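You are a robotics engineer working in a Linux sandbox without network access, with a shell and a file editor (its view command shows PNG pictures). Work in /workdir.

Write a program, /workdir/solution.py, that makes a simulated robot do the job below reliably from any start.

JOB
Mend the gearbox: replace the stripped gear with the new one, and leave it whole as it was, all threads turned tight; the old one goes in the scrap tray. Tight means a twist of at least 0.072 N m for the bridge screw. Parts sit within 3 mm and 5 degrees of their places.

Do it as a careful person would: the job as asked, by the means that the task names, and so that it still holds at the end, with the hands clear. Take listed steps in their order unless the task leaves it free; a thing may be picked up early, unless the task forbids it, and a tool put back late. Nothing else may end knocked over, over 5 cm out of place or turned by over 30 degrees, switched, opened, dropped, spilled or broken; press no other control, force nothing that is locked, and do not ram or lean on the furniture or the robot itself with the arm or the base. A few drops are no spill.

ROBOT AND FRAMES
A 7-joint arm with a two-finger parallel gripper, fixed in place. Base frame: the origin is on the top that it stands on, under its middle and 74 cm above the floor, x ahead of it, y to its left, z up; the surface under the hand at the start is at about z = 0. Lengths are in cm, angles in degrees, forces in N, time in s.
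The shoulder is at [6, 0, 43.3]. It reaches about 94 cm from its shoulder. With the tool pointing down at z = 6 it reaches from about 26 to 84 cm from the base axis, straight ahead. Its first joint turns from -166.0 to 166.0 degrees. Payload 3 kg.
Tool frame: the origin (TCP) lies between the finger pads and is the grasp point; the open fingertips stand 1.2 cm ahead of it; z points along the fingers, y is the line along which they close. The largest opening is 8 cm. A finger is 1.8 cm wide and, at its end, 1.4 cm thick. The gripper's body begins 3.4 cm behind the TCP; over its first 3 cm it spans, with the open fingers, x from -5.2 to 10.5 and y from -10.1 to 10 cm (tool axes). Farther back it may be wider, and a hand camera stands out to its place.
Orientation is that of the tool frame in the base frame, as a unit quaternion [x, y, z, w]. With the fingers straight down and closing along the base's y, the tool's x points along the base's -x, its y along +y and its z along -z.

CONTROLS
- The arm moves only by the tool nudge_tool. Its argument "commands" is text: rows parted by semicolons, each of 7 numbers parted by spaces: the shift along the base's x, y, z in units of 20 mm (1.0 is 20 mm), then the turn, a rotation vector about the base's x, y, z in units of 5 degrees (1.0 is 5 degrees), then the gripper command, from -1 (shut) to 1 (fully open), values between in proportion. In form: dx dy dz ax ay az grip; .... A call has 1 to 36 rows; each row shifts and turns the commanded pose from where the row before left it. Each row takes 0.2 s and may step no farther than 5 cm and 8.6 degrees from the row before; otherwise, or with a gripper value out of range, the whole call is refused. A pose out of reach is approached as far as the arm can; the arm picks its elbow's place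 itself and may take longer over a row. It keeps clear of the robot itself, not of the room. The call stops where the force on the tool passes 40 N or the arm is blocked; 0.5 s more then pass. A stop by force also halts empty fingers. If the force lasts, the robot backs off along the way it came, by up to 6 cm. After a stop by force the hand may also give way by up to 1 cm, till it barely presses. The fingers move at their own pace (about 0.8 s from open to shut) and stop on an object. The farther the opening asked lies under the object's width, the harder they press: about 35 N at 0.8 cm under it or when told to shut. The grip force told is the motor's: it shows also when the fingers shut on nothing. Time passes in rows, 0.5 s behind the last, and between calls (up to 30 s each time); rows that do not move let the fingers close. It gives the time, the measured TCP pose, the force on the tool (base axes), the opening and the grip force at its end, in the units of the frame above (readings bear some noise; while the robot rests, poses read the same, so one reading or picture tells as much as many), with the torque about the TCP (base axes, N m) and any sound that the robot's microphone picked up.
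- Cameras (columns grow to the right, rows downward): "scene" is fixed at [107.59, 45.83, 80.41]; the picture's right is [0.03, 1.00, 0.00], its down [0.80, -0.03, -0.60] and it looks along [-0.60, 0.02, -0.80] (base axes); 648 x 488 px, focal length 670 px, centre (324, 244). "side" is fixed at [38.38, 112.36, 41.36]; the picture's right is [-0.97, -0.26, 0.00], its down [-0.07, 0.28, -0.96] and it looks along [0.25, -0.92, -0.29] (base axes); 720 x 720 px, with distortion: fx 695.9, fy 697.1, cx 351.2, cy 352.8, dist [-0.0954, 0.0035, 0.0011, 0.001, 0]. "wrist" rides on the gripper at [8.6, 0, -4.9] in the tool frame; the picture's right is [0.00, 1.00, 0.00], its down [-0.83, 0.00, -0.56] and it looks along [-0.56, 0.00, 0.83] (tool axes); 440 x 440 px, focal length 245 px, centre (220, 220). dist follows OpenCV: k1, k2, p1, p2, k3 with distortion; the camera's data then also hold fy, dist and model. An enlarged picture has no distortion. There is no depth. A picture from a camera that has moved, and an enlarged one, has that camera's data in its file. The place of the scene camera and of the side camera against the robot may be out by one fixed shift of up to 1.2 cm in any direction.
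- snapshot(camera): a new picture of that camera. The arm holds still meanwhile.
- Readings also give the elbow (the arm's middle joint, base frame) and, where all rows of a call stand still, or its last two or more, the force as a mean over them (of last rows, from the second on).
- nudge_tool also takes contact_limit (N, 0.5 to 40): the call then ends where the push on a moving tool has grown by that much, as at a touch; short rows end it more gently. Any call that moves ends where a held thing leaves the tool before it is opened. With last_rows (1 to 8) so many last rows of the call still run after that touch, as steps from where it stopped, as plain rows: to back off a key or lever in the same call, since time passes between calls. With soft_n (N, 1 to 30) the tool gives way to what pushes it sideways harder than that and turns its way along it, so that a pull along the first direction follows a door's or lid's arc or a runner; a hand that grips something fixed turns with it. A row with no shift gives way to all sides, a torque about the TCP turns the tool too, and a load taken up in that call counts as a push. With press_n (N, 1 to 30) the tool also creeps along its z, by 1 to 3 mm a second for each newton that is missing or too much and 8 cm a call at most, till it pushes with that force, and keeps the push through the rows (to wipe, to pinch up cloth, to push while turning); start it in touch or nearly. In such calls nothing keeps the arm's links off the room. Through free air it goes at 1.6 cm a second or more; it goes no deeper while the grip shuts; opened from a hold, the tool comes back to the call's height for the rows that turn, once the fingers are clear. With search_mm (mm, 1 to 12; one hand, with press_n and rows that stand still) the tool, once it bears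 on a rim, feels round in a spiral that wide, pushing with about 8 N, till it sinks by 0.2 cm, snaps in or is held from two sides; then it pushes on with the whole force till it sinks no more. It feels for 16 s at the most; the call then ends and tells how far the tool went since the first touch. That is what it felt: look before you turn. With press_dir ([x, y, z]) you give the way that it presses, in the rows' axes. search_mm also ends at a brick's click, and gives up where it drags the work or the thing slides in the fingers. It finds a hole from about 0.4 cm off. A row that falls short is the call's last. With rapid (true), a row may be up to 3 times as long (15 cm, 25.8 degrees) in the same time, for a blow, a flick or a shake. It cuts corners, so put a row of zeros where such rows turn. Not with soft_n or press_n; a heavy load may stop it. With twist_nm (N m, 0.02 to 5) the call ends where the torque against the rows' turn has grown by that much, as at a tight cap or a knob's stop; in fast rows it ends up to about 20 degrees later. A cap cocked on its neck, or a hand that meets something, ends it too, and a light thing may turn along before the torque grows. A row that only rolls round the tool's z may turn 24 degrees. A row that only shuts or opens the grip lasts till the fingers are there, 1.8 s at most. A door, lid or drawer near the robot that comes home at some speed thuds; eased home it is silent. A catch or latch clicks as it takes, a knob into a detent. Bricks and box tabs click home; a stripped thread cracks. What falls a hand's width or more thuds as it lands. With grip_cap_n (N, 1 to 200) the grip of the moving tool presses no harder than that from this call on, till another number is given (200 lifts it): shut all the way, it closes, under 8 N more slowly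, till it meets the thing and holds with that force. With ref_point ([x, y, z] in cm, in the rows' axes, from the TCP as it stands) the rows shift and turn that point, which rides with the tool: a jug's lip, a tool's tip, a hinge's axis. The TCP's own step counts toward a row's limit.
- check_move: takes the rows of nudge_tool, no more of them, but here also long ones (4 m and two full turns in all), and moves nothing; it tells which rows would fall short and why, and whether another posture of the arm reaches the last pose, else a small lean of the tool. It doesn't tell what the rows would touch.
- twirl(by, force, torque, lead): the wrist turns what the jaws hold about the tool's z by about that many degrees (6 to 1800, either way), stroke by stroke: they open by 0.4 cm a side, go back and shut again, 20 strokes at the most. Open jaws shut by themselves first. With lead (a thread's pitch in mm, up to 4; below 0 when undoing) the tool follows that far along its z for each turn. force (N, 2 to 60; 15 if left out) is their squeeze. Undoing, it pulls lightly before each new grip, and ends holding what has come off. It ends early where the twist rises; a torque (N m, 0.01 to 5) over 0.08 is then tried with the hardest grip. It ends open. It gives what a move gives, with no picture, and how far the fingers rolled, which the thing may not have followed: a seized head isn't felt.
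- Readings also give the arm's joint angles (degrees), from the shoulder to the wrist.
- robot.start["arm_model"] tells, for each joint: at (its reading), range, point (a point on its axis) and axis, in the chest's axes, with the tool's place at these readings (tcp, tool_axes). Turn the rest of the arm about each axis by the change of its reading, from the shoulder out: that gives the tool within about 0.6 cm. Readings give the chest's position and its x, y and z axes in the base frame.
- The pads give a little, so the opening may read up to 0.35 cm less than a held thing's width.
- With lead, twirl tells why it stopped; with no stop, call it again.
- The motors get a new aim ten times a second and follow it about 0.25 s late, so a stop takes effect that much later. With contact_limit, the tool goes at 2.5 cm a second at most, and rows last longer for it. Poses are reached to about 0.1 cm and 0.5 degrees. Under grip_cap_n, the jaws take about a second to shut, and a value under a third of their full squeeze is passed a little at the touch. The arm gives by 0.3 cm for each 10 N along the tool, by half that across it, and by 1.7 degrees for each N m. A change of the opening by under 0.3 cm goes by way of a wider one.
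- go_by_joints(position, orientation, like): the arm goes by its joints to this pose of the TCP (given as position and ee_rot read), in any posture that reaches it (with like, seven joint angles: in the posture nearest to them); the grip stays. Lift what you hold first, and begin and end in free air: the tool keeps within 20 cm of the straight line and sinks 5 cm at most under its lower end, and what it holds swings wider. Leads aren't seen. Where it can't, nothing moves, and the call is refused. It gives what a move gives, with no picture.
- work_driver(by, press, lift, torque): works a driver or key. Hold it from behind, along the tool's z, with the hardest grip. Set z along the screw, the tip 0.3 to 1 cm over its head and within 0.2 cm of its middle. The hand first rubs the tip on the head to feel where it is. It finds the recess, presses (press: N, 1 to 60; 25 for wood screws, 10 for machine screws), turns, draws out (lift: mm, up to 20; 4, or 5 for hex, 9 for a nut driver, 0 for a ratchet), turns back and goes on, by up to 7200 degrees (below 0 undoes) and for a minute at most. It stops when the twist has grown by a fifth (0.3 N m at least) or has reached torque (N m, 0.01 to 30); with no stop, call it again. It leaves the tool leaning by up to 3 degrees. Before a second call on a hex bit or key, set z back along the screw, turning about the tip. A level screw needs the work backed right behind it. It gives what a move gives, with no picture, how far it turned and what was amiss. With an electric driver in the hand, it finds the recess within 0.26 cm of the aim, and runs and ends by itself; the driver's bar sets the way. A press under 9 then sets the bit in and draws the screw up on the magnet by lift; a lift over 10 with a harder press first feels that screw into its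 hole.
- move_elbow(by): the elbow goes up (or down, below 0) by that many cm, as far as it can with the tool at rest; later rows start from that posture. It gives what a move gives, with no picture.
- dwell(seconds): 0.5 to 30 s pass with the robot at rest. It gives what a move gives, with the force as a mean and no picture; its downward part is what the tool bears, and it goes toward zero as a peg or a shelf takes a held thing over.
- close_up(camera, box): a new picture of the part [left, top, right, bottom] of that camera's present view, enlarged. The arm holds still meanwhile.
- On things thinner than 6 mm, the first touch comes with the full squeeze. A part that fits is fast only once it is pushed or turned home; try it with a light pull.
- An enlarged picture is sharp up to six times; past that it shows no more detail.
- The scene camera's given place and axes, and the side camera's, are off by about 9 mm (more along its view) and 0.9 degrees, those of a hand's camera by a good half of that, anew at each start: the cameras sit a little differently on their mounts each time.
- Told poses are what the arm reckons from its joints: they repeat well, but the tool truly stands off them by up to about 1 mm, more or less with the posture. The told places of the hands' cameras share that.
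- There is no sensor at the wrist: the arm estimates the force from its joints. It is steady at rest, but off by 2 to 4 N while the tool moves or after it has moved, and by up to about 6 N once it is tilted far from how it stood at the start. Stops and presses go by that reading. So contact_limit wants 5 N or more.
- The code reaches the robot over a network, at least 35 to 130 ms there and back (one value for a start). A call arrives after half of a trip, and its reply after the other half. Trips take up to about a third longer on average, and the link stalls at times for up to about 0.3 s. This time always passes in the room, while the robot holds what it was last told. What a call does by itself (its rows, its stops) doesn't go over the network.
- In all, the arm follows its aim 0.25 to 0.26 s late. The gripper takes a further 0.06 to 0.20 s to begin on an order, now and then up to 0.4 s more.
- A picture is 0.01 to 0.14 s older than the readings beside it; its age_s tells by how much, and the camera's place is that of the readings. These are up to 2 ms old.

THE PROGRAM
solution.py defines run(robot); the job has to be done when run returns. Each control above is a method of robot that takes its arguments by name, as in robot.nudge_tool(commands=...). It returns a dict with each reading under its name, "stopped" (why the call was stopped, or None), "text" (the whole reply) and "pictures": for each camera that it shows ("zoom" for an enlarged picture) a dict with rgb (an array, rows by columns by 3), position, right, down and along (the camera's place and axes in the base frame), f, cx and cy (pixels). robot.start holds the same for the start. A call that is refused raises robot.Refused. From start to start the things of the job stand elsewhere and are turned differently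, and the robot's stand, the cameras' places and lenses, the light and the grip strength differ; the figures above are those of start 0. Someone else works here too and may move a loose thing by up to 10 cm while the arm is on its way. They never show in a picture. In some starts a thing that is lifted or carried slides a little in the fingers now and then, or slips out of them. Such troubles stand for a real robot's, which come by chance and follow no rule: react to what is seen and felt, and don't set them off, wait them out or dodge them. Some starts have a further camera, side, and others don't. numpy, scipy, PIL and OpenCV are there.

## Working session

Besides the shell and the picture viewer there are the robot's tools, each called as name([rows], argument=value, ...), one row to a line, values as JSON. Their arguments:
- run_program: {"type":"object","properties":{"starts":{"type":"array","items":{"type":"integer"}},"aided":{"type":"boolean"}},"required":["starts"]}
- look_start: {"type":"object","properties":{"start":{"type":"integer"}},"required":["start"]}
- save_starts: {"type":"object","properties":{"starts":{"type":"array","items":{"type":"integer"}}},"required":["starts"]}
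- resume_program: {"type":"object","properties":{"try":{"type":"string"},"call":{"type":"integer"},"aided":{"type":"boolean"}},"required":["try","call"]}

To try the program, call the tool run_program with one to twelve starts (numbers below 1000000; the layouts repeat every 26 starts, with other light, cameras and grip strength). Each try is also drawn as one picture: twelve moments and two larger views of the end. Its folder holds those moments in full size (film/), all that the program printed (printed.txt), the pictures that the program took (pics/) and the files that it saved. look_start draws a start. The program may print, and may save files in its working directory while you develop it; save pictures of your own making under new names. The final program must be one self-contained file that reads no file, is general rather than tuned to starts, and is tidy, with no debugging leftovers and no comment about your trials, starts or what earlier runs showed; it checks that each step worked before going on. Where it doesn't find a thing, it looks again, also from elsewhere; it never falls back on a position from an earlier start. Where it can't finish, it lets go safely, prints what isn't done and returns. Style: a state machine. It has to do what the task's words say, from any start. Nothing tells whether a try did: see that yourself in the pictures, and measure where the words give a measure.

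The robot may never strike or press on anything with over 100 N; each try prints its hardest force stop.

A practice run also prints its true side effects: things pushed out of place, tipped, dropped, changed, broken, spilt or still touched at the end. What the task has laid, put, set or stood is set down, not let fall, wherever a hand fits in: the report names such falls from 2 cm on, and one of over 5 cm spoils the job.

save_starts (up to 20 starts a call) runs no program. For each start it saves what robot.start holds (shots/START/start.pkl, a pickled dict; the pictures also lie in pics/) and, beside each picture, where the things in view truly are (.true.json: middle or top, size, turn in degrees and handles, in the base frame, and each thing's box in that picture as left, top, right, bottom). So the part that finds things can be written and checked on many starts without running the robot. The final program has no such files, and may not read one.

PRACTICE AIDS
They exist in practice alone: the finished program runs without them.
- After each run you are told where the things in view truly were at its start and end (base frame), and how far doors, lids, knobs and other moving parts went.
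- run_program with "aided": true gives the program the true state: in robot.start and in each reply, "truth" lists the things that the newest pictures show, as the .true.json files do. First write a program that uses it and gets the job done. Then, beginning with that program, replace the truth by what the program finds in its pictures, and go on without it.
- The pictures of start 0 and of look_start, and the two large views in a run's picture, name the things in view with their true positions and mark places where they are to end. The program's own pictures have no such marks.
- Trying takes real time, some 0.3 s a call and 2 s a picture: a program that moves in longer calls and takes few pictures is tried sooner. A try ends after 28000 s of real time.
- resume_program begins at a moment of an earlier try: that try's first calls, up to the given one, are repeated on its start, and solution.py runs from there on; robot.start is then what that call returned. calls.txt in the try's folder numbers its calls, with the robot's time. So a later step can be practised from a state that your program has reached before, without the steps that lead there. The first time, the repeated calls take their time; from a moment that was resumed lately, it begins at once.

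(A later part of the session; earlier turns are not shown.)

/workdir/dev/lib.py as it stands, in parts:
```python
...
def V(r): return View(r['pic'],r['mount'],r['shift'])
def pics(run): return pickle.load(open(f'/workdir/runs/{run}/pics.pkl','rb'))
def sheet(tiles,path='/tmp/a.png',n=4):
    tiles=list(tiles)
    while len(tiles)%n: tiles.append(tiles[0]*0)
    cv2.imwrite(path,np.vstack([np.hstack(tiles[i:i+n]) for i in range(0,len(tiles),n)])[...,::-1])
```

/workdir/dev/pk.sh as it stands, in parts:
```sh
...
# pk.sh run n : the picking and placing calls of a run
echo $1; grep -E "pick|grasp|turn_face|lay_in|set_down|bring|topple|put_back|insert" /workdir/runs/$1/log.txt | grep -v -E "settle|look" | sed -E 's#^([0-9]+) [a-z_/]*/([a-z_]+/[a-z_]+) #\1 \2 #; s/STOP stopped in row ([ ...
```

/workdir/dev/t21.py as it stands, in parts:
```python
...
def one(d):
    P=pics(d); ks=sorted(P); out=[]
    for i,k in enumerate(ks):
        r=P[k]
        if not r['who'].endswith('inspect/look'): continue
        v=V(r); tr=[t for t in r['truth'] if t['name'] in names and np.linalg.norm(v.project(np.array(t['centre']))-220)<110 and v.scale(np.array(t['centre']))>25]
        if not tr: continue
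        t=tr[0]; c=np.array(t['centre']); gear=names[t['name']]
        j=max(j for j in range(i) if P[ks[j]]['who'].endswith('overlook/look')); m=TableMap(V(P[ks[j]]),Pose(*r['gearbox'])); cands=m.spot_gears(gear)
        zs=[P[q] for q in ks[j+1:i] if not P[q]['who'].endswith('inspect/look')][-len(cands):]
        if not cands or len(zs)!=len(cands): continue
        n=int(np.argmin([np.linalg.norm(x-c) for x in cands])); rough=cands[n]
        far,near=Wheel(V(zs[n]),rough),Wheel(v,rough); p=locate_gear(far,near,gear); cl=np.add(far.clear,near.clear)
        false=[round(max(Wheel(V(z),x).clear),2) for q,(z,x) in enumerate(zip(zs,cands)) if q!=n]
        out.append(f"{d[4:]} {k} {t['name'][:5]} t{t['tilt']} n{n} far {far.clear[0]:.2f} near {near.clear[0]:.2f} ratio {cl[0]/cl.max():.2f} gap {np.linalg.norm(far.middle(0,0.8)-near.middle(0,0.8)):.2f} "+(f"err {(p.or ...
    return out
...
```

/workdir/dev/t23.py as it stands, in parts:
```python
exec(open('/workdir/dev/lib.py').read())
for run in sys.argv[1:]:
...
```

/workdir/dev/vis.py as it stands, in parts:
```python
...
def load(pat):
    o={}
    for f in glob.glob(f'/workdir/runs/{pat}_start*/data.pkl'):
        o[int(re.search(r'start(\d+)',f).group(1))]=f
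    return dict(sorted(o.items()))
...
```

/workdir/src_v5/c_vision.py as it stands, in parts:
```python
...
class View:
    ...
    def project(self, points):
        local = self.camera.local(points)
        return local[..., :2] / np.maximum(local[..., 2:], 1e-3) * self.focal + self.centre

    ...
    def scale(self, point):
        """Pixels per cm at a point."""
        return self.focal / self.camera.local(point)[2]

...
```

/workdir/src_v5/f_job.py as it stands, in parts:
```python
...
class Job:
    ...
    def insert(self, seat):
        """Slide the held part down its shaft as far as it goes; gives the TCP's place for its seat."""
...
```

run_program(starts=[240,241,242,243,244,245,246,247,248,249,250,251], aided=true)

```text
start 240: the program ran to its end; ended at 805 s after 317 calls; force stops 0; side effects: none; picture: runs/069_start240/film.png
truly, at the start (base frame, cm): steel pinion middle [52.9, 37.6, 5.8], turned 135.0 degrees; new gear middle [70.8, 39.0, 1.6], turned 15.0 degrees; brass gear middle [47.5, 43.0, 6.3], turned 135.0 degrees; bridge plate middle [50.2, 40.3, 7.7], turned 135.0 degrees; bridge screw middle [55.8, 34.7, 7.6], turned 135.0 degrees; bridge screw middle [44.6, 45.9, 7.6], turned 135.0 degrees; stripped gear middle [50.0, 40.1, 5.8], turned 135.0 degrees; scrap top [65.1, 25.2, 0.4], turned 130.0 degrees; leaflet middle [24.9, 23.2, 13.3], turned 124.0 degrees; cross screwdriver middle [36.6, 52.7, 1.5], turned -125.0 degrees
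truly, at the end (base frame, cm): steel pinion middle [52.9, 37.6, 5.8], turned 135.0 degrees; new gear middle [50.2, 40.3, 5.8], turned -73.0 degrees; brass gear middle [47.5, 43.0, 6.3], turned -142.0 degrees; bridge plate middle [50.2, 40.3, 7.7], turned 134.0 degrees; bridge screw middle [55.8, 34.7, 7.6], turned -159.0 degrees; bridge screw middle [44.6, 45.9, 7.6], turned 135.0 degrees; stripped gear middle [65.2, 24.8, 2.0], turned 132.0 degrees; scrap top [65.1, 25.2, 0.4], turned 130.0 degrees; leaflet middle [24.9, 23.2, 13.3], turned 124.0 degrees; cross screwdriver middle [36.6, 52.7, 1.5], turned -125.0 degrees; scrap tray middle [65.1, 25.2, 1.4], turned 130.0 degrees
INJECT bridge 2 of 13 call 86
remove_bridge: the bridge has slipped out
The gearbox is mended.
t 804.6 calls 317

start 241: the program ran to its end; ended at 933 s after 409 calls; force stops 0; side effects: none; picture: runs/069_start241/film.png
truly, at the start (base frame, cm): steel pinion middle [60.0, 44.7, 5.8], turned 135.0 degrees; new gear middle [67.2, 49.1, 1.6], turned -72.0 degrees; brass gear middle [54.6, 50.1, 6.3], turned 135.0 degrees; bridge plate middle [57.3, 47.4, 7.7], turned 135.0 degrees; bridge screw middle [62.9, 41.8, 7.6], turned 135.0 degrees; bridge screw middle [51.7, 53.0, 7.6], turned 135.0 degrees; stripped gear middle [57.1, 47.2, 5.8], turned 135.0 degrees; scrap top [78.6, 37.2, 0.4], turned 135.0 degrees; leaflet middle [37.4, 26.6, 13.3], turned 137.0 degrees; cross screwdriver middle [38.4, 60.2, 1.5], turned -112.0 degrees
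truly, at the end (base frame, cm): steel pinion middle [60.0, 44.7, 5.8], turned 135.0 degrees; new gear middle [57.3, 47.4, 5.8], turned -171.0 degrees; brass gear middle [54.6, 50.1, 6.3], turned -167.0 degrees; bridge plate middle [57.3, 47.4, 7.7], turned 135.0 degrees; bridge screw middle [62.9, 41.8, 7.6], turned 80.0 degrees; bridge screw middle [59.4, 35.7, 0.8], turned 29.0 degrees; stripped gear middle [77.5, 36.1, 2.0], turned -153.0 degrees; scrap top [78.6, 37.2, 0.4], turned 135.0 degrees; cross screwdriver middle [38.1, 61.1, 1.5], turned -109.0 degrees; leaflet middle [37.4, 26.6, 13.3], turned 137.0 degrees
remove_brass_gear: the brass gear has slipped out
remove_brass_gear: the brass gear has slipped out
INJECT bridge 4 of 12 call 209
fit_bridge: the bridge has slipped out
tighten_screws: the fingers have missed the screw
tighten_screws: the fingers have missed the screw
tighten_screws: the fingers have missed the screw
tighten_screws: the fingers have missed the screw
Not done: tightening the screws
t 933.0 calls 409

start 242: the program ran to its end; ended at 795 s after 313 calls; force stops 0; side effects: none; picture: runs/069_start242/film.png
truly, at the start (base frame, cm): steel pinion middle [63.5, 41.2, 5.8], turned 135.0 degrees; new gear middle [78.0, 41.8, 1.6], turned 127.0 degrees; brass gear middle [58.1, 46.5, 6.3], turned 135.0 degrees; bridge plate middle [60.8, 43.8, 7.7], turned 135.0 degrees; bridge screw middle [66.4, 38.3, 7.6], turned 135.0 degrees; bridge screw middle [55.2, 49.4, 7.6], turned 135.0 degrees; stripped gear middle [60.7, 43.7, 5.8], turned 135.0 degrees; scrap top [75.3, 25.8, 0.4], turned -89.0 degrees; label printer power switch middle [49.4, -29.3, 16.9], turned to 0.0 degrees (shut 0.0, open 90.0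); label printer print key middle [51.8, -32.9, 16.7], slid to -0.0 (shut 0.0, open 0.2); label roll middle [67.2, -17.7, 13.5], turned 135.0 degrees; leaflet middle [40.7, 20.6, 13.3], turned 126.0 degrees
truly, at the end (base frame, cm): steel pinion middle [63.5, 41.2, 5.8], turned 134.0 degrees; new gear middle [60.8, 43.8, 5.8], turned 81.0 degrees; brass gear middle [58.1, 46.5, 6.3], turned 133.0 degrees; bridge plate middle [60.8, 43.9, 7.7], turned 135.0 degrees; bridge screw middle [66.4, 38.3, 7.6], turned 105.0 degrees; bridge screw middle [55.2, 49.4, 7.6], turned 177.0 degrees; stripped gear middle [75.4, 25.4, 2.0], turned 135.0 degrees; scrap top [75.3, 25.8, 0.4], turned -89.0 degrees; leaflet middle [40.7, 20.6, 13.3], turned 126.0 degrees; scrap tray middle [75.3, 25.8, 1.4], turned -89.0 degrees
truly, parts that move: label printer power switch turns from 0 (shut) to 90 (open) degrees: 0 at the start, 0 to 0 on the way, 0 at the end; label printer print key slides from 0 (shut) to 2 (open) mm: -0 at the start, -0 to -0 on the way, -0 at the end
INJECT bridge 11 of 12 call 87
remove_bridge: the bridge has slipped out
The gearbox is mended.
t 794.5 calls 313

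start 243: the program ran to its end; ended at 683 s after 295 calls; force stops 4, the hardest at 47 N; side effects: none; picture: runs/069_start243/film.png
truly, at the start (base frame, cm): steel pinion middle [67.0, 37.6, 5.8], turned 135.0 degrees; new gear middle [69.7, 45.6, 1.6], turned -125.0 degrees; brass gear middle [61.7, 43.0, 6.3], turned 135.0 degrees; bridge plate middle [64.3, 40.3, 7.7], turned 135.0 degrees; bridge screw middle [69.9, 34.7, 7.6], turned 135.0 degrees; bridge screw middle [58.8, 45.9, 7.6], turned 135.0 degrees; stripped gear middle [64.2, 40.1, 5.8], turned 135.0 degrees; scrap top [73.1, 14.6, 0.4], turned 121.0 degrees; cross screwdriver middle [45.4, 47.6, 1.5], turned -120.0 degrees; leaflet middle [46.9, 13.5, 13.3], turned 134.0 degrees
truly, at the end (base frame, cm): steel pinion middle [67.0, 37.6, 5.8], turned 134.0 degrees; new gear middle [64.4, 40.3, 5.8], turned 136.0 degrees; brass gear middle [61.7, 43.0, 6.3], turned -45.0 degrees; bridge plate middle [64.4, 40.3, 7.7], turned 135.0 degrees; bridge screw middle [71.5, 29.6, 0.8], turned 29.0 degrees; bridge screw middle [57.0, 31.5, 0.4], turned 1.0 degrees; stripped gear middle [73.3, 14.1, 2.0], turned 177.0 degrees; scrap top [73.1, 14.5, 0.4], turned 121.0 degrees; cross screwdriver middle [45.4, 37.6, 1.5], turned -1.0 degrees; leaflet middle [45.3, 12.8, 13.3], turned 137.0 degrees; scrap tray middle [73.1, 14.5, 1.4], turned 121.0 degrees
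INJECT bridge 8 of 15 call 175
fit_bridge: the bridge has slipped out
tighten_screws: the fingers do not get round the screw
tighten_screws: the hand does not get where it should
tighten_screws: the fingers do not get round the screw
tighten_screws: the hand does not get where it should
Not done: tightening the screws
t 683.2 calls 295

start 244: the program ran to its end; ended at 995 s after 461 calls; force stops 4, the hardest at 59 N; side effects: none; picture: runs/069_start244/film.png
truly, at the start (base frame, cm): steel pinion middle [52.9, 30.5, 5.8], turned 135.0 degrees; new gear middle [54.4, 40.2, 1.6], turned 173.0 degrees; brass gear middle [47.5, 35.9, 6.3], turned 135.0 degrees; bridge plate middle [50.2, 33.2, 7.7], turned 135.0 degrees; bridge screw middle [55.8, 27.6, 7.6], turned 135.0 degrees; bridge screw middle [44.6, 38.8, 7.6], turned 135.0 degrees; stripped gear middle [50.0, 33.1, 5.8], turned 135.0 degrees; scrap top [56.9, 5.6, 0.4], turned 143.0 degrees; leaflet middle [27.7, 18.7, 13.3], turned 134.0 degrees; scrap tray middle [56.9, 5.6, 1.4], turned 143.0 degrees; cross screwdriver middle [40.6, 54.7, 1.5], turned -148.0 degrees
truly, at the end (base frame, cm): steel pinion middle [52.9, 30.5, 5.8], turned 135.0 degrees; new gear middle [50.2, 33.2, 5.8], turned 107.0 degrees; brass gear middle [47.5, 35.9, 6.3], turned 135.0 degrees; bridge plate middle [50.2, 33.2, 7.7], turned 135.0 degrees; bridge screw middle [55.8, 27.6, 7.6], turned 71.0 degrees; bridge screw middle [57.5, 36.1, 0.4], turned 20.0 degrees; stripped gear middle [57.0, 4.9, 2.0], turned 172.0 degrees; scrap top [56.9, 5.6, 0.4], turned 143.0 degrees; cross screwdriver middle [32.6, 45.0, 1.5], turned -178.0 degrees; scrap tray middle [56.9, 5.6, 1.4],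 turned 143.0 degrees; leaflet middle [27.7, 18.7, 13.3], turned 134.0 degrees
INJECT bridge 4 of 12 call 85
remove_bridge: the bridge has slipped out
tighten_screws: the hand does not get where it should
tighten_screws: the hand does not get where it should
tighten_screws: the fingers do not get round the screw
tighten_screws: the hand does not get where it should
Not done: tightening the screws
t 994.8 calls 461

start 245: the program ran to its end; ended at 542 s after 211 calls; force stops 0; side effects: none; picture: runs/069_start245/film.png
truly, at the start (base frame, cm): steel pinion middle [63.5, 34.1, 5.8], turned 135.0 degrees; new gear middle [82.6, 32.4, 1.6], turned -172.0 degrees; brass gear middle [58.1, 39.5, 6.3], turned 135.0 degrees; bridge plate middle [60.8, 36.8, 7.7], turned 135.0 degrees; bridge screw middle [66.4, 31.2, 7.6], turned 135.0 degrees; bridge screw middle [55.2, 42.4, 7.6], turned 135.0 degrees; stripped gear middle [60.7, 36.6, 5.8], turned 135.0 degrees; scrap top [62.5, 16.5, 0.4], turned 97.0 degrees; cross screwdriver middle [43.6, 49.3, 1.5], turned -157.0 degrees; leaflet middle [37.8, 10.9, 13.3], turned 130.0 degrees
truly, at the end (base frame, cm): steel pinion middle [63.5, 34.1, 5.8], turned 99.0 degrees; new gear middle [60.8, 36.8, 5.8], turned 151.0 degrees; brass gear middle [58.1, 39.5, 6.3], turned -52.0 degrees; bridge plate middle [53.5, 35.4, 2.1], turned 136.0 degrees; bridge screw middle [58.8, 30.2, 4.2], turned 158.0 degrees; bridge screw middle [47.4, 43.0, 0.3], turned 106.0 degrees; stripped gear middle [62.4, 16.3, 2.0], turned 101.0 degrees; scrap top [62.5, 16.5, 0.4], turned 97.0 degrees; scrap tray middle [62.5, 16.5, 1.4], turned 97.0 degrees; cross screwdriver middle [43.6, 49.3, 1.5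], turned -157.0 degrees; leaflet middle [37.8, 10.9, 13.3], turned 130.0 degrees
INJECT bridge 8 of 12 call 180
fit_bridge: the bridge has slipped out
fit_bridge: the fingers do not get round the bridge
fit_bridge: the fingers do not get round the bridge
fit_bridge: the fingers do not get round the bridge
Not done: fitting the bridge, tightening the screws
t 542.2 calls 211

start 246: the program ran to its end; ended at 781 s after 300 calls; force stops 0; side effects: none; picture: runs/069_start246/film.png
truly, at the start (base frame, cm): steel pinion middle [56.4, 48.2, 5.8], turned 135.0 degrees; new gear middle [56.6, 59.1, 1.6], turned -32.0 degrees; brass gear middle [51.1, 53.6, 6.3], turned 135.0 degrees; bridge plate middle [53.7, 50.9, 7.7], turned 135.0 degrees; bridge screw middle [59.3, 45.3, 7.6], turned 135.0 degrees; bridge screw middle [48.2, 56.5, 7.6], turned 135.0 degrees; stripped gear middle [53.6, 50.8, 5.8], turned 135.0 degrees; scrap top [70.4, 38.2, 0.4], turned 70.0 degrees; leaflet middle [31.4, 25.5, 13.3], turned 138.0 degrees
truly, at the end (base frame, cm): steel pinion middle [56.4, 48.2, 5.8], turned 135.0 degrees; new gear middle [53.8, 50.9, 5.8], turned -101.0 degrees; brass gear middle [51.1, 53.6, 6.3], turned 134.0 degrees; bridge plate middle [53.7, 51.0, 7.7], turned 135.0 degrees; bridge screw middle [59.3, 45.3, 7.6], turned 174.0 degrees; bridge screw middle [48.2, 56.5, 7.6], turned -179.0 degrees; stripped gear middle [69.4, 37.2, 2.0], turned 136.0 degrees; scrap top [70.4, 38.2, 0.4], turned 70.0 degrees; leaflet middle [31.4, 25.5, 13.3], turned 138.0 degrees; scrap tray middle [70.4, 38.2, 1.4], turned 70.0 degrees; cross screwdriver middle [46.6, 68.4, 1.5], turned -132.0 degrees
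INJECT bridge 6 of 12 call 83
remove_bridge: the bridge has slipped out
The gearbox is mended.
t 780.7 calls 300

start 247: the program ran to its end; ended at 813 s after 316 calls; force stops 0; side effects: none; picture: runs/069_start247/film.png
truly, at the start (base frame, cm): steel pinion middle [60.0, 44.7, 5.8], turned 135.0 degrees; new gear middle [59.9, 56.9, 1.6], turned 86.0 degrees; brass gear middle [54.6, 50.1, 6.3], turned 135.0 degrees; bridge plate middle [57.3, 47.4, 7.7], turned 135.0 degrees; bridge screw middle [62.9, 41.8, 7.6], turned 135.0 degrees; bridge screw middle [51.7, 53.0, 7.6], turned 135.0 degrees; stripped gear middle [57.1, 47.2, 5.8], turned 135.0 degrees; scrap top [75.4, 30.4, 0.4], turned 158.0 degrees; leaflet middle [41.6, 22.7, 13.3], turned 152.0 degrees; scrap tray middle [75.4, 30.4, 1.4], turned 158.0 degrees; cross screwdriver middle [48.1, 58.5, 1.5], turned -130.0 degrees
truly, at the end (base frame, cm): steel pinion middle [60.0, 44.7, 5.8], turned 135.0 degrees; new gear middle [57.3, 47.4, 5.8], turned -17.0 degrees; brass gear middle [54.6, 50.1, 6.3], turned -141.0 degrees; bridge plate middle [57.3, 47.4, 7.7], turned 135.0 degrees; bridge screw middle [62.9, 41.8, 7.6], turned 101.0 degrees; bridge screw middle [51.7, 53.0, 7.6], turned 178.0 degrees; stripped gear middle [74.3, 29.4, 2.0], turned 173.0 degrees; scrap top [75.4, 30.4, 0.4], turned 158.0 degrees; leaflet middle [41.6, 22.7, 13.3], turned 152.0 degrees; cross screwdriver middle [48.1, 58.5, 1.5], turned -130.0 degrees; scrap tray middle [75.4, 30.4, 1.4], turned 158.0 degrees
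INJECT bridge 4 of 13 call 171
fit_bridge: the bridge has slipped out
The gearbox is mended.
t 812.3 calls 316

start 248: the program ran to its end; ended at 775 s after 304 calls; force stops 0; side effects: none; picture: runs/069_start248/film.png
truly, at the start (base frame, cm): steel pinion middle [56.4, 41.2, 5.8], turned 135.0 degrees; new gear middle [40.4, 40.8, 1.6], turned -136.0 degrees; brass gear middle [51.1, 46.5, 6.3], turned 135.0 degrees; bridge plate middle [53.7, 43.8, 7.7], turned 135.0 degrees; bridge screw middle [59.3, 38.3, 7.6], turned 135.0 degrees; bridge screw middle [48.2, 49.4, 7.6], turned 135.0 degrees; stripped gear middle [53.6, 43.7, 5.8], turned 135.0 degrees; scrap top [62.3, 23.9, 0.4], turned 128.0 degrees; leaflet middle [29.1, 20.0, 13.3], turned 142.0 degrees; scrap tray middle [62.3, 23.9, 1.4], turned 128.0 degrees
truly, at the end (base frame, cm): steel pinion middle [56.4, 41.2, 5.8], turned 135.0 degrees; new gear middle [53.7, 43.8, 5.8], turned -45.0 degrees; brass gear middle [51.1, 46.5, 6.3], turned -142.0 degrees; bridge plate middle [53.8, 43.9, 7.7], turned 135.0 degrees; bridge screw middle [59.3, 38.3, 7.6], turned -177.0 degrees; bridge screw middle [48.2, 49.4, 7.6], turned -175.0 degrees; stripped gear middle [62.3, 23.5, 2.0], turned 133.0 degrees; scrap top [62.3, 23.9, 0.4], turned 128.0 degrees; leaflet middle [29.1, 20.0, 13.3], turned 142.0 degrees; scrap tray middle [62.3, 23.9, 1.4], turned 128.0 degrees
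INJECT bridge 7 of 13 call 86
remove_bridge: the bridge has slipped out
The gearbox is mended.
t 774.6 calls 304

start 249: the program ran to its end; ended at 652 s after 278 calls; force stops 1, the hardest at 40 N; side effects: none; picture: runs/069_start249/film.png
truly, at the start (base frame, cm): steel pinion middle [10.8, 64.0, 5.8], turned 180.0 degrees; new gear middle [17.0, 71.6, 1.6], turned 37.0 degrees; brass gear middle [3.2, 64.0, 6.3], turned 180.0 degrees; bridge plate middle [7.0, 64.0, 7.7], turned 180.0 degrees; bridge screw middle [14.9, 64.0, 7.6], turned 180.0 degrees; bridge screw middle [-0.9, 64.0, 7.6], turned 180.0 degrees; stripped gear middle [7.0, 63.8, 5.8], turned 180.0 degrees; scrap top [30.8, 72.0, 0.4], turned 112.0 degrees; leaflet middle [9.5, 40.5, 13.3], turned -173.0 degrees; cross screwdriver middle [-14.6, 75.3, 1.5], turned -66.0 degrees
truly, at the end (base frame, cm): 
INJECT bridge 7 of 13 call 173
fit_bridge: the bridge has slipped out
tighten_screws: the fingers have missed the screw
tighten_screws: the fingers have missed the screw
tighten_screws: the fingers have missed the screw
tighten_screws: the fingers have missed the screw
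Not done: tightening the screws
t 651.5 calls 278

start 250: the program ran to its end; ended at 839 s after 324 calls; force stops 1, the hardest at 40 N; side effects: none; picture: runs/069_start250/film.png
truly, at the start (base frame, cm): steel pinion middle [60.0, 37.6, 5.8], turned 135.0 degrees; new gear middle [67.9, 41.0, 1.6], turned -65.0 degrees; brass gear middle [54.6, 43.0, 6.3], turned 135.0 degrees; bridge plate middle [57.3, 40.3, 7.7], turned 135.0 degrees; bridge screw middle [62.9, 34.7, 7.6], turned 135.0 degrees; bridge screw middle [51.7, 45.9, 7.6], turned 135.0 degrees; stripped gear middle [57.1, 40.1, 5.8], turned 135.0 degrees; scrap top [77.8, 24.2, 0.4], turned 132.0 degrees; leaflet middle [41.4, 11.8, 13.3], turned 127.0 degrees; scrap tray middle [77.8, 24.2, 1.4], turned 132.0 degrees; cross screwdriver middle [37.9, 51.7, 1.5], turned -159.0 degrees
truly, at the end (base frame, cm): steel pinion middle [60.0, 37.6, 5.8], turned 135.0 degrees; new gear middle [57.3, 40.3, 5.8], turned -170.0 degrees; brass gear middle [54.6, 43.0, 6.3], turned -140.0 degrees; bridge plate middle [57.3, 40.3, 7.7], turned 135.0 degrees; bridge screw middle [62.9, 34.7, 7.6], turned 165.0 degrees; bridge screw middle [51.7, 45.9, 7.6], turned 100.0 degrees; stripped gear middle [76.9, 23.8, 2.0], turned 88.0 degrees; scrap top [77.8, 24.2, 0.4], turned 132.0 degrees; leaflet middle [41.4, 11.8, 13.3], turned 127.0 degrees; cross screwdriver middle [37.9, 51.7, 1.5], turned -159.0 degrees
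INJECT bridge 3 of 12 call 87
remove_bridge: the bridge has slipped out
The gearbox is mended.
t 838.4 calls 324

start 251: the program ran to its end; ended at 884 s after 346 calls; force stops 0; side effects: none; picture: runs/069_start251/film.png
truly, at the start (base frame, cm): steel pinion middle [56.4, 41.2, 5.8], turned 135.0 degrees; new gear middle [74.4, 38.6, 1.6], turned 174.0 degrees; brass gear middle [51.1, 46.5, 6.3], turned 135.0 degrees; bridge plate middle [53.7, 43.8, 7.7], turned 135.0 degrees; bridge screw middle [59.3, 38.3, 7.6], turned 135.0 degrees; bridge screw middle [48.2, 49.4, 7.6], turned 135.0 degrees; stripped gear middle [53.6, 43.7, 5.8], turned 135.0 degrees; scrap top [72.2, 23.2, 0.4], turned 140.0 degrees; leaflet middle [38.2, 22.8, 13.3], turned 134.0 degrees; cross screwdriver middle [43.7, 65.3, 1.5], turned -126.0 degrees
truly, at the end (base frame, cm): steel pinion middle [56.4, 41.2, 5.8], turned 135.0 degrees; new gear middle [53.7, 43.9, 5.8], turned 107.0 degrees; brass gear middle [51.1, 46.5, 6.3], turned 135.0 degrees; bridge plate middle [53.8, 43.9, 7.7], turned 135.0 degrees; bridge screw middle [59.3, 38.3, 7.6], turned 167.0 degrees; bridge screw middle [48.2, 49.4, 7.6], turned 157.0 degrees; stripped gear middle [72.9, 23.2, 2.0], turned -17.0 degrees; scrap top [72.2, 23.2, 0.4], turned 140.0 degrees; leaflet middle [38.2, 22.8, 13.3], turned 134.0 degrees
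INJECT bridge 12 of 13 call 170
fit_bridge: the bridge has slipped out
fit_bridge: the bridge does not come free
The gearbox is mended.
t 883.6 calls 346
```

```bash
cd /workdir; for s in 241 243 244 249; do r=069_start$s; n=$(grep -m1 "^== tighten" runs/$r/log.txt | awk '{print $4}'); echo "#### $r tighten at $n"; awk -v a=$n '$1+0>a' runs/$r/log.txt | grep -E "put_back|topple|pick|grasp|bring|set_down|fetch|STOP" | grep -v -E "look|settle|swing|inspect|survey" | sed -E 's#^([0-9]+) [a-z_/]*/([a-z_]+/[a-z_]+) #\1 \2 #; s/STOP stopped in row ([0-9]+): [^|]*/STOP /; s/, /,/g; s/ t[0-9]+ p/ p/; s/ e[0-9]+ j[-0-9,]+//' | cut -c1-170 | head -18; done
```

```text
#### 069_start241 tighten at 232
249 pick/travel p[-24.83,2.35,4.08] h160 o2.31 F[-1,1,-1]
251 pick/lower p[-24.85,2.29,1.18] h160 o2.31 F[-1,1,-1]
252 pick/grasp p[-24.86,2.3,1.18] h160 o0.78 F[-1,1,-2] |screw0 [-25.0,2.2,0.4] y-70 t77
253 pick_loose/pick p[-24.83,2.31,1.66] h160 o0.78 F[-2,2,-3] |screw0 [-25.0,2.2,0.9] y-70 t77
254 bring/travel p[-26.04,10.54,3.2] h-92 o0.78 F[0,2,-1] |screw0 [-26.0,10.4,2.4] y37 t77
255 set_down/lower p[-26.02,10.53,1.16] h-92 o0.78 F[-5,0,2] |screw0 [-26.0,10.4,0.4] y37 t77
256 set_down/release p[-26.03,10.52,1.16] h-92 o1.98 F[-2,2,-2] |screw0 [-26.0,10.4,0.3] y36 t77
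270 pick/travel p[22.28,4.74,4.2] h-108 o2.4 F[0,1,0]
271 pick/lower p[22.3,4.72,1.23] h-108 o2.37 F[0,2,-1] |cross [22.7,4.1,1.5] y-117 t0
272 pick/grasp p[22.3,4.73,1.25] h-108 o0.51 F[-1,2,-1] |cross [22.6,3.8,1.6] y-108 t4
273 pick/grasp p[22.31,4.72,1.25] h-108 o2.31 F[0,2,-2] |cross [23.2,4.1,1.5] y-108 t22
291 pick/travel p[-25.29,9.62,4.5] h-96 o2.4 F[0,1,-2]
293 pick/lower p[-25.37,9.75,1.6] h-96 o2.4 F[-1,2,-1]
294 pick/grasp p[-25.37,9.75,1.6] h-96 o0.78 F[-1,2,0] |screw0 [-26.0,10.4,0.4] y31 t78
295 pick_loose/pick p[-25.4,9.69,2.26] h-96 o0.78 F[-1,2,-1] |screw0 [-26.1,10.4,1.0] y31 t78
296 bring/travel p[-8.92,0.34,11.69] h-64 o0.78 F[-1,0,0] |screw0 [-8.1,-0.1,10.6] y101 t2
299 screw_in/put_back p[-8.07,0.38,10.39] h-64 o0.78 F[-2,1,-1] |screw0 [-7.2,-0.0,9.3] y101 t2
300 put_back/lower p[-8.09,0.35,9.86] h-64 o0.78 F[-3,0,5] |screw0 [-7.2,-0.0,8.8] y101 t2
#### 069_start243 tighten at 200
214 pick/travel p[-1.02,11.52,4.61] h-104 o2.31 F[-6,-2,10]
218 pick/lower p[-1.18,11.39,4.63] h-105 o2.11 F[-2,0,7] STOP 
235 pick/travel p[16.48,15.64,4.18] h60 o2.38 F[-2,2,0]
237 pick/lower p[16.6,15.65,1.3] h60 o2.38 F[-2,2,1]
238 pick/grasp p[16.6,15.66,1.3] h60 o0.55 F[-1,1,0] |cross [18.5,8.2,1.5] y-120 t0
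239 pick_loose/pick p[16.63,15.7,1.91] h60 o0.55 F[-1,2,0] |cross [18.6,8.3,1.9] y-120 t7
240 bring/travel p[5.85,10.23,11.11] h179 o0.55 F[-2,3,1] |cross [11.3,15.6,11.0] y-1 t10 |leaflet [-5.9,33.0,13.3] y137 t0
241 bring/travel p[5.85,10.13,3.4] h179 o0.55 F[-2,1,0] |cross [11.4,15.5,3.3] y-1 t10
243 set_down/lower p[5.74,10.22,1.24] h179 o0.55 F[-1,1,2] |cross [11.2,15.5,1.6] y-1 t10
244 set_down/release p[5.75,10.25,1.23] h179 o1.96 F[-1,1,3] |cross [11.5,15.4,1.5] y-1 t0
255 pick/travel p[-0.99,11.53,4.64] h-104 o2.38 F[-2,1,3] STOP 
274 pick/travel p[-1.16,11.46,4.63] h-104 o2.27 F[-8,-4,14]
278 pick/lower p[-1.23,11.37,4.66] h-105 o2.46 F[-4,-2,7] STOP 
294 pick/travel p[-1.04,11.31,4.67] h-105 o2.33 F[0,3,3] STOP 
#### 069_start244 tighten at 195
216 pick/travel p[22.24,-7.87,4.31] h-148 o2.34 F[0,0,1]
217 pick/lower p[22.24,-7.85,1.26] h-148 o2.34 F[-1,0,0] |cross [22.1,-8.5,1.5] y-148 t0
218 pick/grasp p[22.24,-7.83,1.27] h-148 o0.54 F[-1,0,1] |cross [22.0,-8.6,1.5] y-148 t1
219 pick_loose/pick p[22.21,-7.83,1.82] h-148 o0.54 F[-1,0,-2] |cross [22.0,-8.6,2.1] y-147 t1
220 bring/travel p[-17.37,0.7,3.33] h-18 o0.57 F[-1,-2,2] |cross [-16.6,1.1,3.7] y-18 t15
223 set_down/lower p[-17.25,0.7,3.16] h-18 o0.57 F[-2,0,2] STOP |cross [-16.4,1.1,3.6] y-18 t17
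224 bring/travel p[-23.76,-3.36,3.25] h172 o0.54 F[-1,1,0] |cross [-24.4,-3.9,3.5] y172 t14
226 set_down/lower p[-23.76,-3.22,1.3] h171 o0.54 F[-1,1,4] |cross [-24.5,-3.8,1.5] y171 t11
227 set_down/release p[-23.75,-3.21,1.3] h171 o1.92 F[0,1,0] |cross [-24.7,-3.6,1.5] y171 t0
241 topple/travel p[-30.51,10.79,6.99] h-90 o0.3 F[-1,1,0] STOP 
260 pick/travel p[-24.22,-3.25,4.28] h168 o2.37 F[0,0,-1]
261 pick/lower p[-24.2,-3.25,1.25] h168 o2.37 F[-2,2,2] |cross [-24.8,-3.5,1.5] y170 t0
262 pick/grasp p[-24.2,-3.26,1.27] h168 o0.54 F[-2,2,1] |cross [-24.9,-3.7,1.5] y168 t2
263 pick_loose/pick p[-24.2,-3.27,1.79] h168 o0.54 F[-1,0,0] |cross [-24.9,-3.7,2.1] y168 t2
264 bring/travel p[21.48,4.75,3.25] h-178 o0.54 F[-1,-2,-1] |cross [20.9,4.1,3.5] y-178 t2
265 set_down/lower p[21.44,4.73,1.28] h-178 o0.54 F[-1,-1,5] |cross [20.9,4.1,1.5] y-178 t2
266 set_down/release p[21.44,4.71,1.28] h-178 o2.04 F[-1,1,1] |cross [20.8,4.2,1.5] y-178 t0
283 topple/travel p[-30.52,10.72,6.88] h-90 o0.0 F[0,1,0] STOP 
#### 069_start249 tighten at 196
212 pick/travel p[21.26,-10.43,4.34] h116 o2.38 F[0,1,0]
213 pick/lower p[21.26,-10.47,1.37] h116 o2.38 F[1,-1,-1]
214 pick/grasp p[21.25,-10.48,1.4] h116 o0.49 F[1,0,-1]
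215 pick/grasp p[21.25,-10.48,1.39] h116 o2.39 F[0,0,-2]
233 pick/travel p[21.16,-10.55,4.43] h116 o2.43 F[-1,0,-1]
235 pick/lower p[21.24,-10.49,1.35] h116 o2.41 F[1,0,0]
236 pick/grasp p[21.21,-10.53,1.35] h116 o0.49 F[1,0,0]
237 pick/grasp p[21.25,-10.49,1.35] h116 o2.38 F[0,1,1]
253 pick/travel p[21.31,-10.6,4.4] h116 o2.39 F[1,1,0]
255 pick/lower p[21.23,-10.47,1.36] h116 o2.39 F[2,-1,2]
256 pick/grasp p[21.24,-10.47,1.36] h116 o0.49 F[1,0,1]
257 pick/grasp p[21.24,-10.47,1.36] h116 o2.39 F[1,0,-1]
274 pick/travel p[21.22,-10.49,4.37] h116 o2.38 F[2,-1,-3]
275 pick/lower p[21.21,-10.56,1.41] h116 o2.38 F[1,0,0]
276 pick/grasp p[21.21,-10.55,1.41] h116 o0.49 F[1,0,0]
277 pick/grasp p[21.21,-10.55,1.41] h116 o2.39 F[1,0,-1]
```

```bash
cd /workdir; cat dev/lib.py; cat dev/m1.py; for s in 241 243 244 249; do r=069_start$s; echo "## $r"; grep -o -E "\|screw[01]b? \[[^]]*\] y-?[0-9]+ t[0-9]+" runs/$r/log.txt | grep -E " 0\.[0-9]\]| [1-4]\.[0-9]\]" | uniq | tail -6 | tr '\n' ' '; echo; python3 - <<E
import pickle
P=pickle.load(open('runs/$r/pics.pkl','rb'))
print([(n,'/'.join(p['who'].split('/')[-3:-1])) for n,p in P.items() if n>195][:22])
E
done
```

```text
import pickle,sys,glob,numpy as np,cv2
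exec(''.join(open(f).read() for f in sorted(glob.glob('/workdir/src/[a-z]_*.py'))))
def V(r): return View(r['pic'],r['mount'],r['shift'])
def pics(run): return pickle.load(open(f'/workdir/runs/{run}/pics.pkl','rb'))
def sheet(tiles,path='/tmp/a.png',n=4):
    tiles=list(tiles)
    while len(tiles)%n: tiles.append(tiles[0]*0)
    cv2.imwrite(path,np.vstack([np.hstack(tiles[i:i+n]) for i in range(0,len(tiles),n)])[...,::-1])
import pickle,sys,numpy as np,cv2
# m1.py out.png RUN:callfilter ...  first picture after the injection whose who ends with the filter
tiles=[]
for a in sys.argv[2:]:
    run,flt,nth=(a.split(':')+['0'])[:3]
    P=pickle.load(open(f'/workdir/runs/{run}/pics.pkl','rb'))
    ks=[int(flt)] if flt.isdigit() else [k for k in P if P[k]['who'].endswith(flt)]
    k=ks[int(nth)]; im=np.asarray(P[k]['pic']['rgb']).copy(); im=cv2.resize(im,(440,440))
    cv2.putText(im,f'{run} {k}',(4,16),0,0.5,(255,0,0),1); tiles.append(im)
while len(tiles)%4: tiles.append(tiles[0]*0)
cv2.imwrite(sys.argv[1],np.vstack([np.hstack(tiles[i:i+4]) for i in range(0,len(tiles),4)])[...,::-1])
## 069_start241
|screw0 [-25.0, 2.2, 0.9] y-70 t77 |screw0 [-26.0, 10.4, 2.4] y37 t77 |screw0 [-26.0, 10.4, 0.4] y37 t77 |screw0 [-26.0, 10.4, 0.3] y36 t77 |screw0 [-26.0, 10.4, 0.4] y31 t78 |screw0 [-26.1, 10.4, 1.0] y31 t78 
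[(198, 'survey/overlook'), (201, 'sightings/inspect'), (208, 'pick/see_bridge_in_hand'), (214, 'survey/overlook'), (217, 'sightings/inspect'), (222, 'pick/see_bridge_in_hand'), (239, 'survey/overlook'), (240, 'find/sightings'), (241, 'find/sightings'), (242, 'find/sightings'), (243, 'find/sightings'), (246, 'sightings/inspect'), (248, 'sightings/inspect'), (259, 'survey/overlook'), (260, 'find/sightings'), (261, 'find/sightings'), (262, 'find/sightings'), (263, 'find/sightings'), (266, 'sightings/inspect'), (269, 'sightings/inspect'), (281, 'survey/overlook'), (282, 'find/sightings')]
## 069_start243
|screw0b [-8.3, 18.1, 0.8] y-87 t0 |screw0 [-15.2, 3.9, 0.8] y-101 t0 |screw0 [-15.2, 3.9, 0.9] y-101 t0 |screw0b [-8.3, 18.1, 0.9] y-87 t0 |screw0 [-12.6, 2.6, 0.8] y29 t180 |screw0b [-1.0, 11.5, 0.4] y1 t77 
[(206, 'survey/overlook'), (207, 'find/sightings'), (208, 'find/sightings'), (209, 'find/sightings'), (210, 'find/sightings'), (213, 'sightings/inspect'), (227, 'survey/overlook'), (228, 'find/sightings'), (229, 'find/sightings'), (230, 'find/sightings'), (231, 'find/sightings'), (234, 'sightings/inspect'), (247, 'survey/overlook'), (248, 'find/sightings'), (249, 'find/sightings'), (250, 'find/sightings'), (251, 'find/sightings'), (254, 'sightings/inspect'), (264, 'survey/overlook'), (265, 'find/sightings'), (266, 'find/sightings'), (267, 'find/sightings')]
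## 069_start244
|screw0 [-16.2, -12.3, 0.9] y-8 t80 |screw0 [-21.4, 2.3, 2.4] y31 t80 |screw0 [-21.4, 2.3, 0.4] y32 t80 |screw0 [-21.4, 2.3, 0.3] y39 t77 |screw0 [-21.5, 2.3, 0.4] y24 t81 |screw0 [-21.5, 2.3, 1.0] y24 t81 
[(201, 'survey/overlook'), (202, 'find/sightings'), (203, 'find/sightings'), (204, 'find/sightings'), (205, 'find/sightings'), (208, 'sightings/inspect'), (210, 'sightings/inspect'), (212, 'sightings/inspect'), (215, 'sightings/inspect'), (230, 'survey/overlook'), (231, 'find/sightings'), (232, 'find/sightings'), (233, 'find/sightings'), (234, 'find/sightings'), (237, 'sightings/inspect'), (240, 'sightings/inspect'), (248, 'survey/overlook'), (249, 'find/sightings'), (250, 'find/sightings'), (251, 'find/sightings'), (252, 'find/sightings'), (255, 'sightings/inspect')]
## 069_start249
|screw1b [25.8, 0.5, 0.8] y155 t0 |screw1 [11.9, 7.7, 0.7] y-135 t35 |screw1 [11.6, 7.6, 0.9] y-137 t0 |screw1b [25.8, 0.6, 0.9] y155 t0 |screw1 [6.3, 1.4, 4.3] y48 t77 |screw1b [21.7, 3.7, 0.4] y150 t77 
[(202, 'survey/overlook'), (203, 'find/sightings'), (204, 'find/sightings'), (205, 'find/sightings'), (206, 'find/sightings'), (209, 'sightings/inspect'), (211, 'sightings/inspect'), (222, 'survey/overlook'), (223, 'find/sightings'), (224, 'find/sightings'), (225, 'find/sightings'), (226, 'find/sightings'), (229, 'sightings/inspect'), (232, 'sightings/inspect'), (244, 'survey/overlook'), (245, 'find/sightings'), (246, 'find/sightings'), (247, 'find/sightings'), (248, 'find/sightings'), (252, 'sightings/inspect'), (264, 'survey/overlook'), (265, 'find/sightings')]
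```

```bash
cd /workdir; cat > dev/s1.py <<'E'
import sys; sys.path.insert(0,'/workdir/dev')
from lib import *
tiles=[]
for run,a,b in [('069_start241',239,270),('069_start243',206,235),('069_start244',201,241),('069_start249',202,233)]:
    P=pics(run); k=0
    for n,r in P.items():
        if a<=n<=b and (r['who'].endswith('inspect/look') or n==a):
            v=V(r); im=np.asarray(r['pic']['rgb']).copy(); s=300/len(im); im=cv2.resize(im,(300,300),interpolation=cv2.INTER_AREA)
            for t in r['truth'] or []:
                if t['name']=='bridge screw': cv2.circle(im,tuple(int(x) for x in v.project(np.array(t['centre']))*s),int(1.6*v.scale(np.array(t['centre']))*s),(255,0,0),1)
            cv2.putText(im,f'{run[-3:]} {n}',(4,16),0,0.5,(255,0,255),1); tiles.append(im); k+=1
            if k==6: break
    while k<6: tiles.append(tiles[0]*0); k+=1
sheet(tiles,n=6)
E
python3 dev/s1.py
```

```text
(no output)
```

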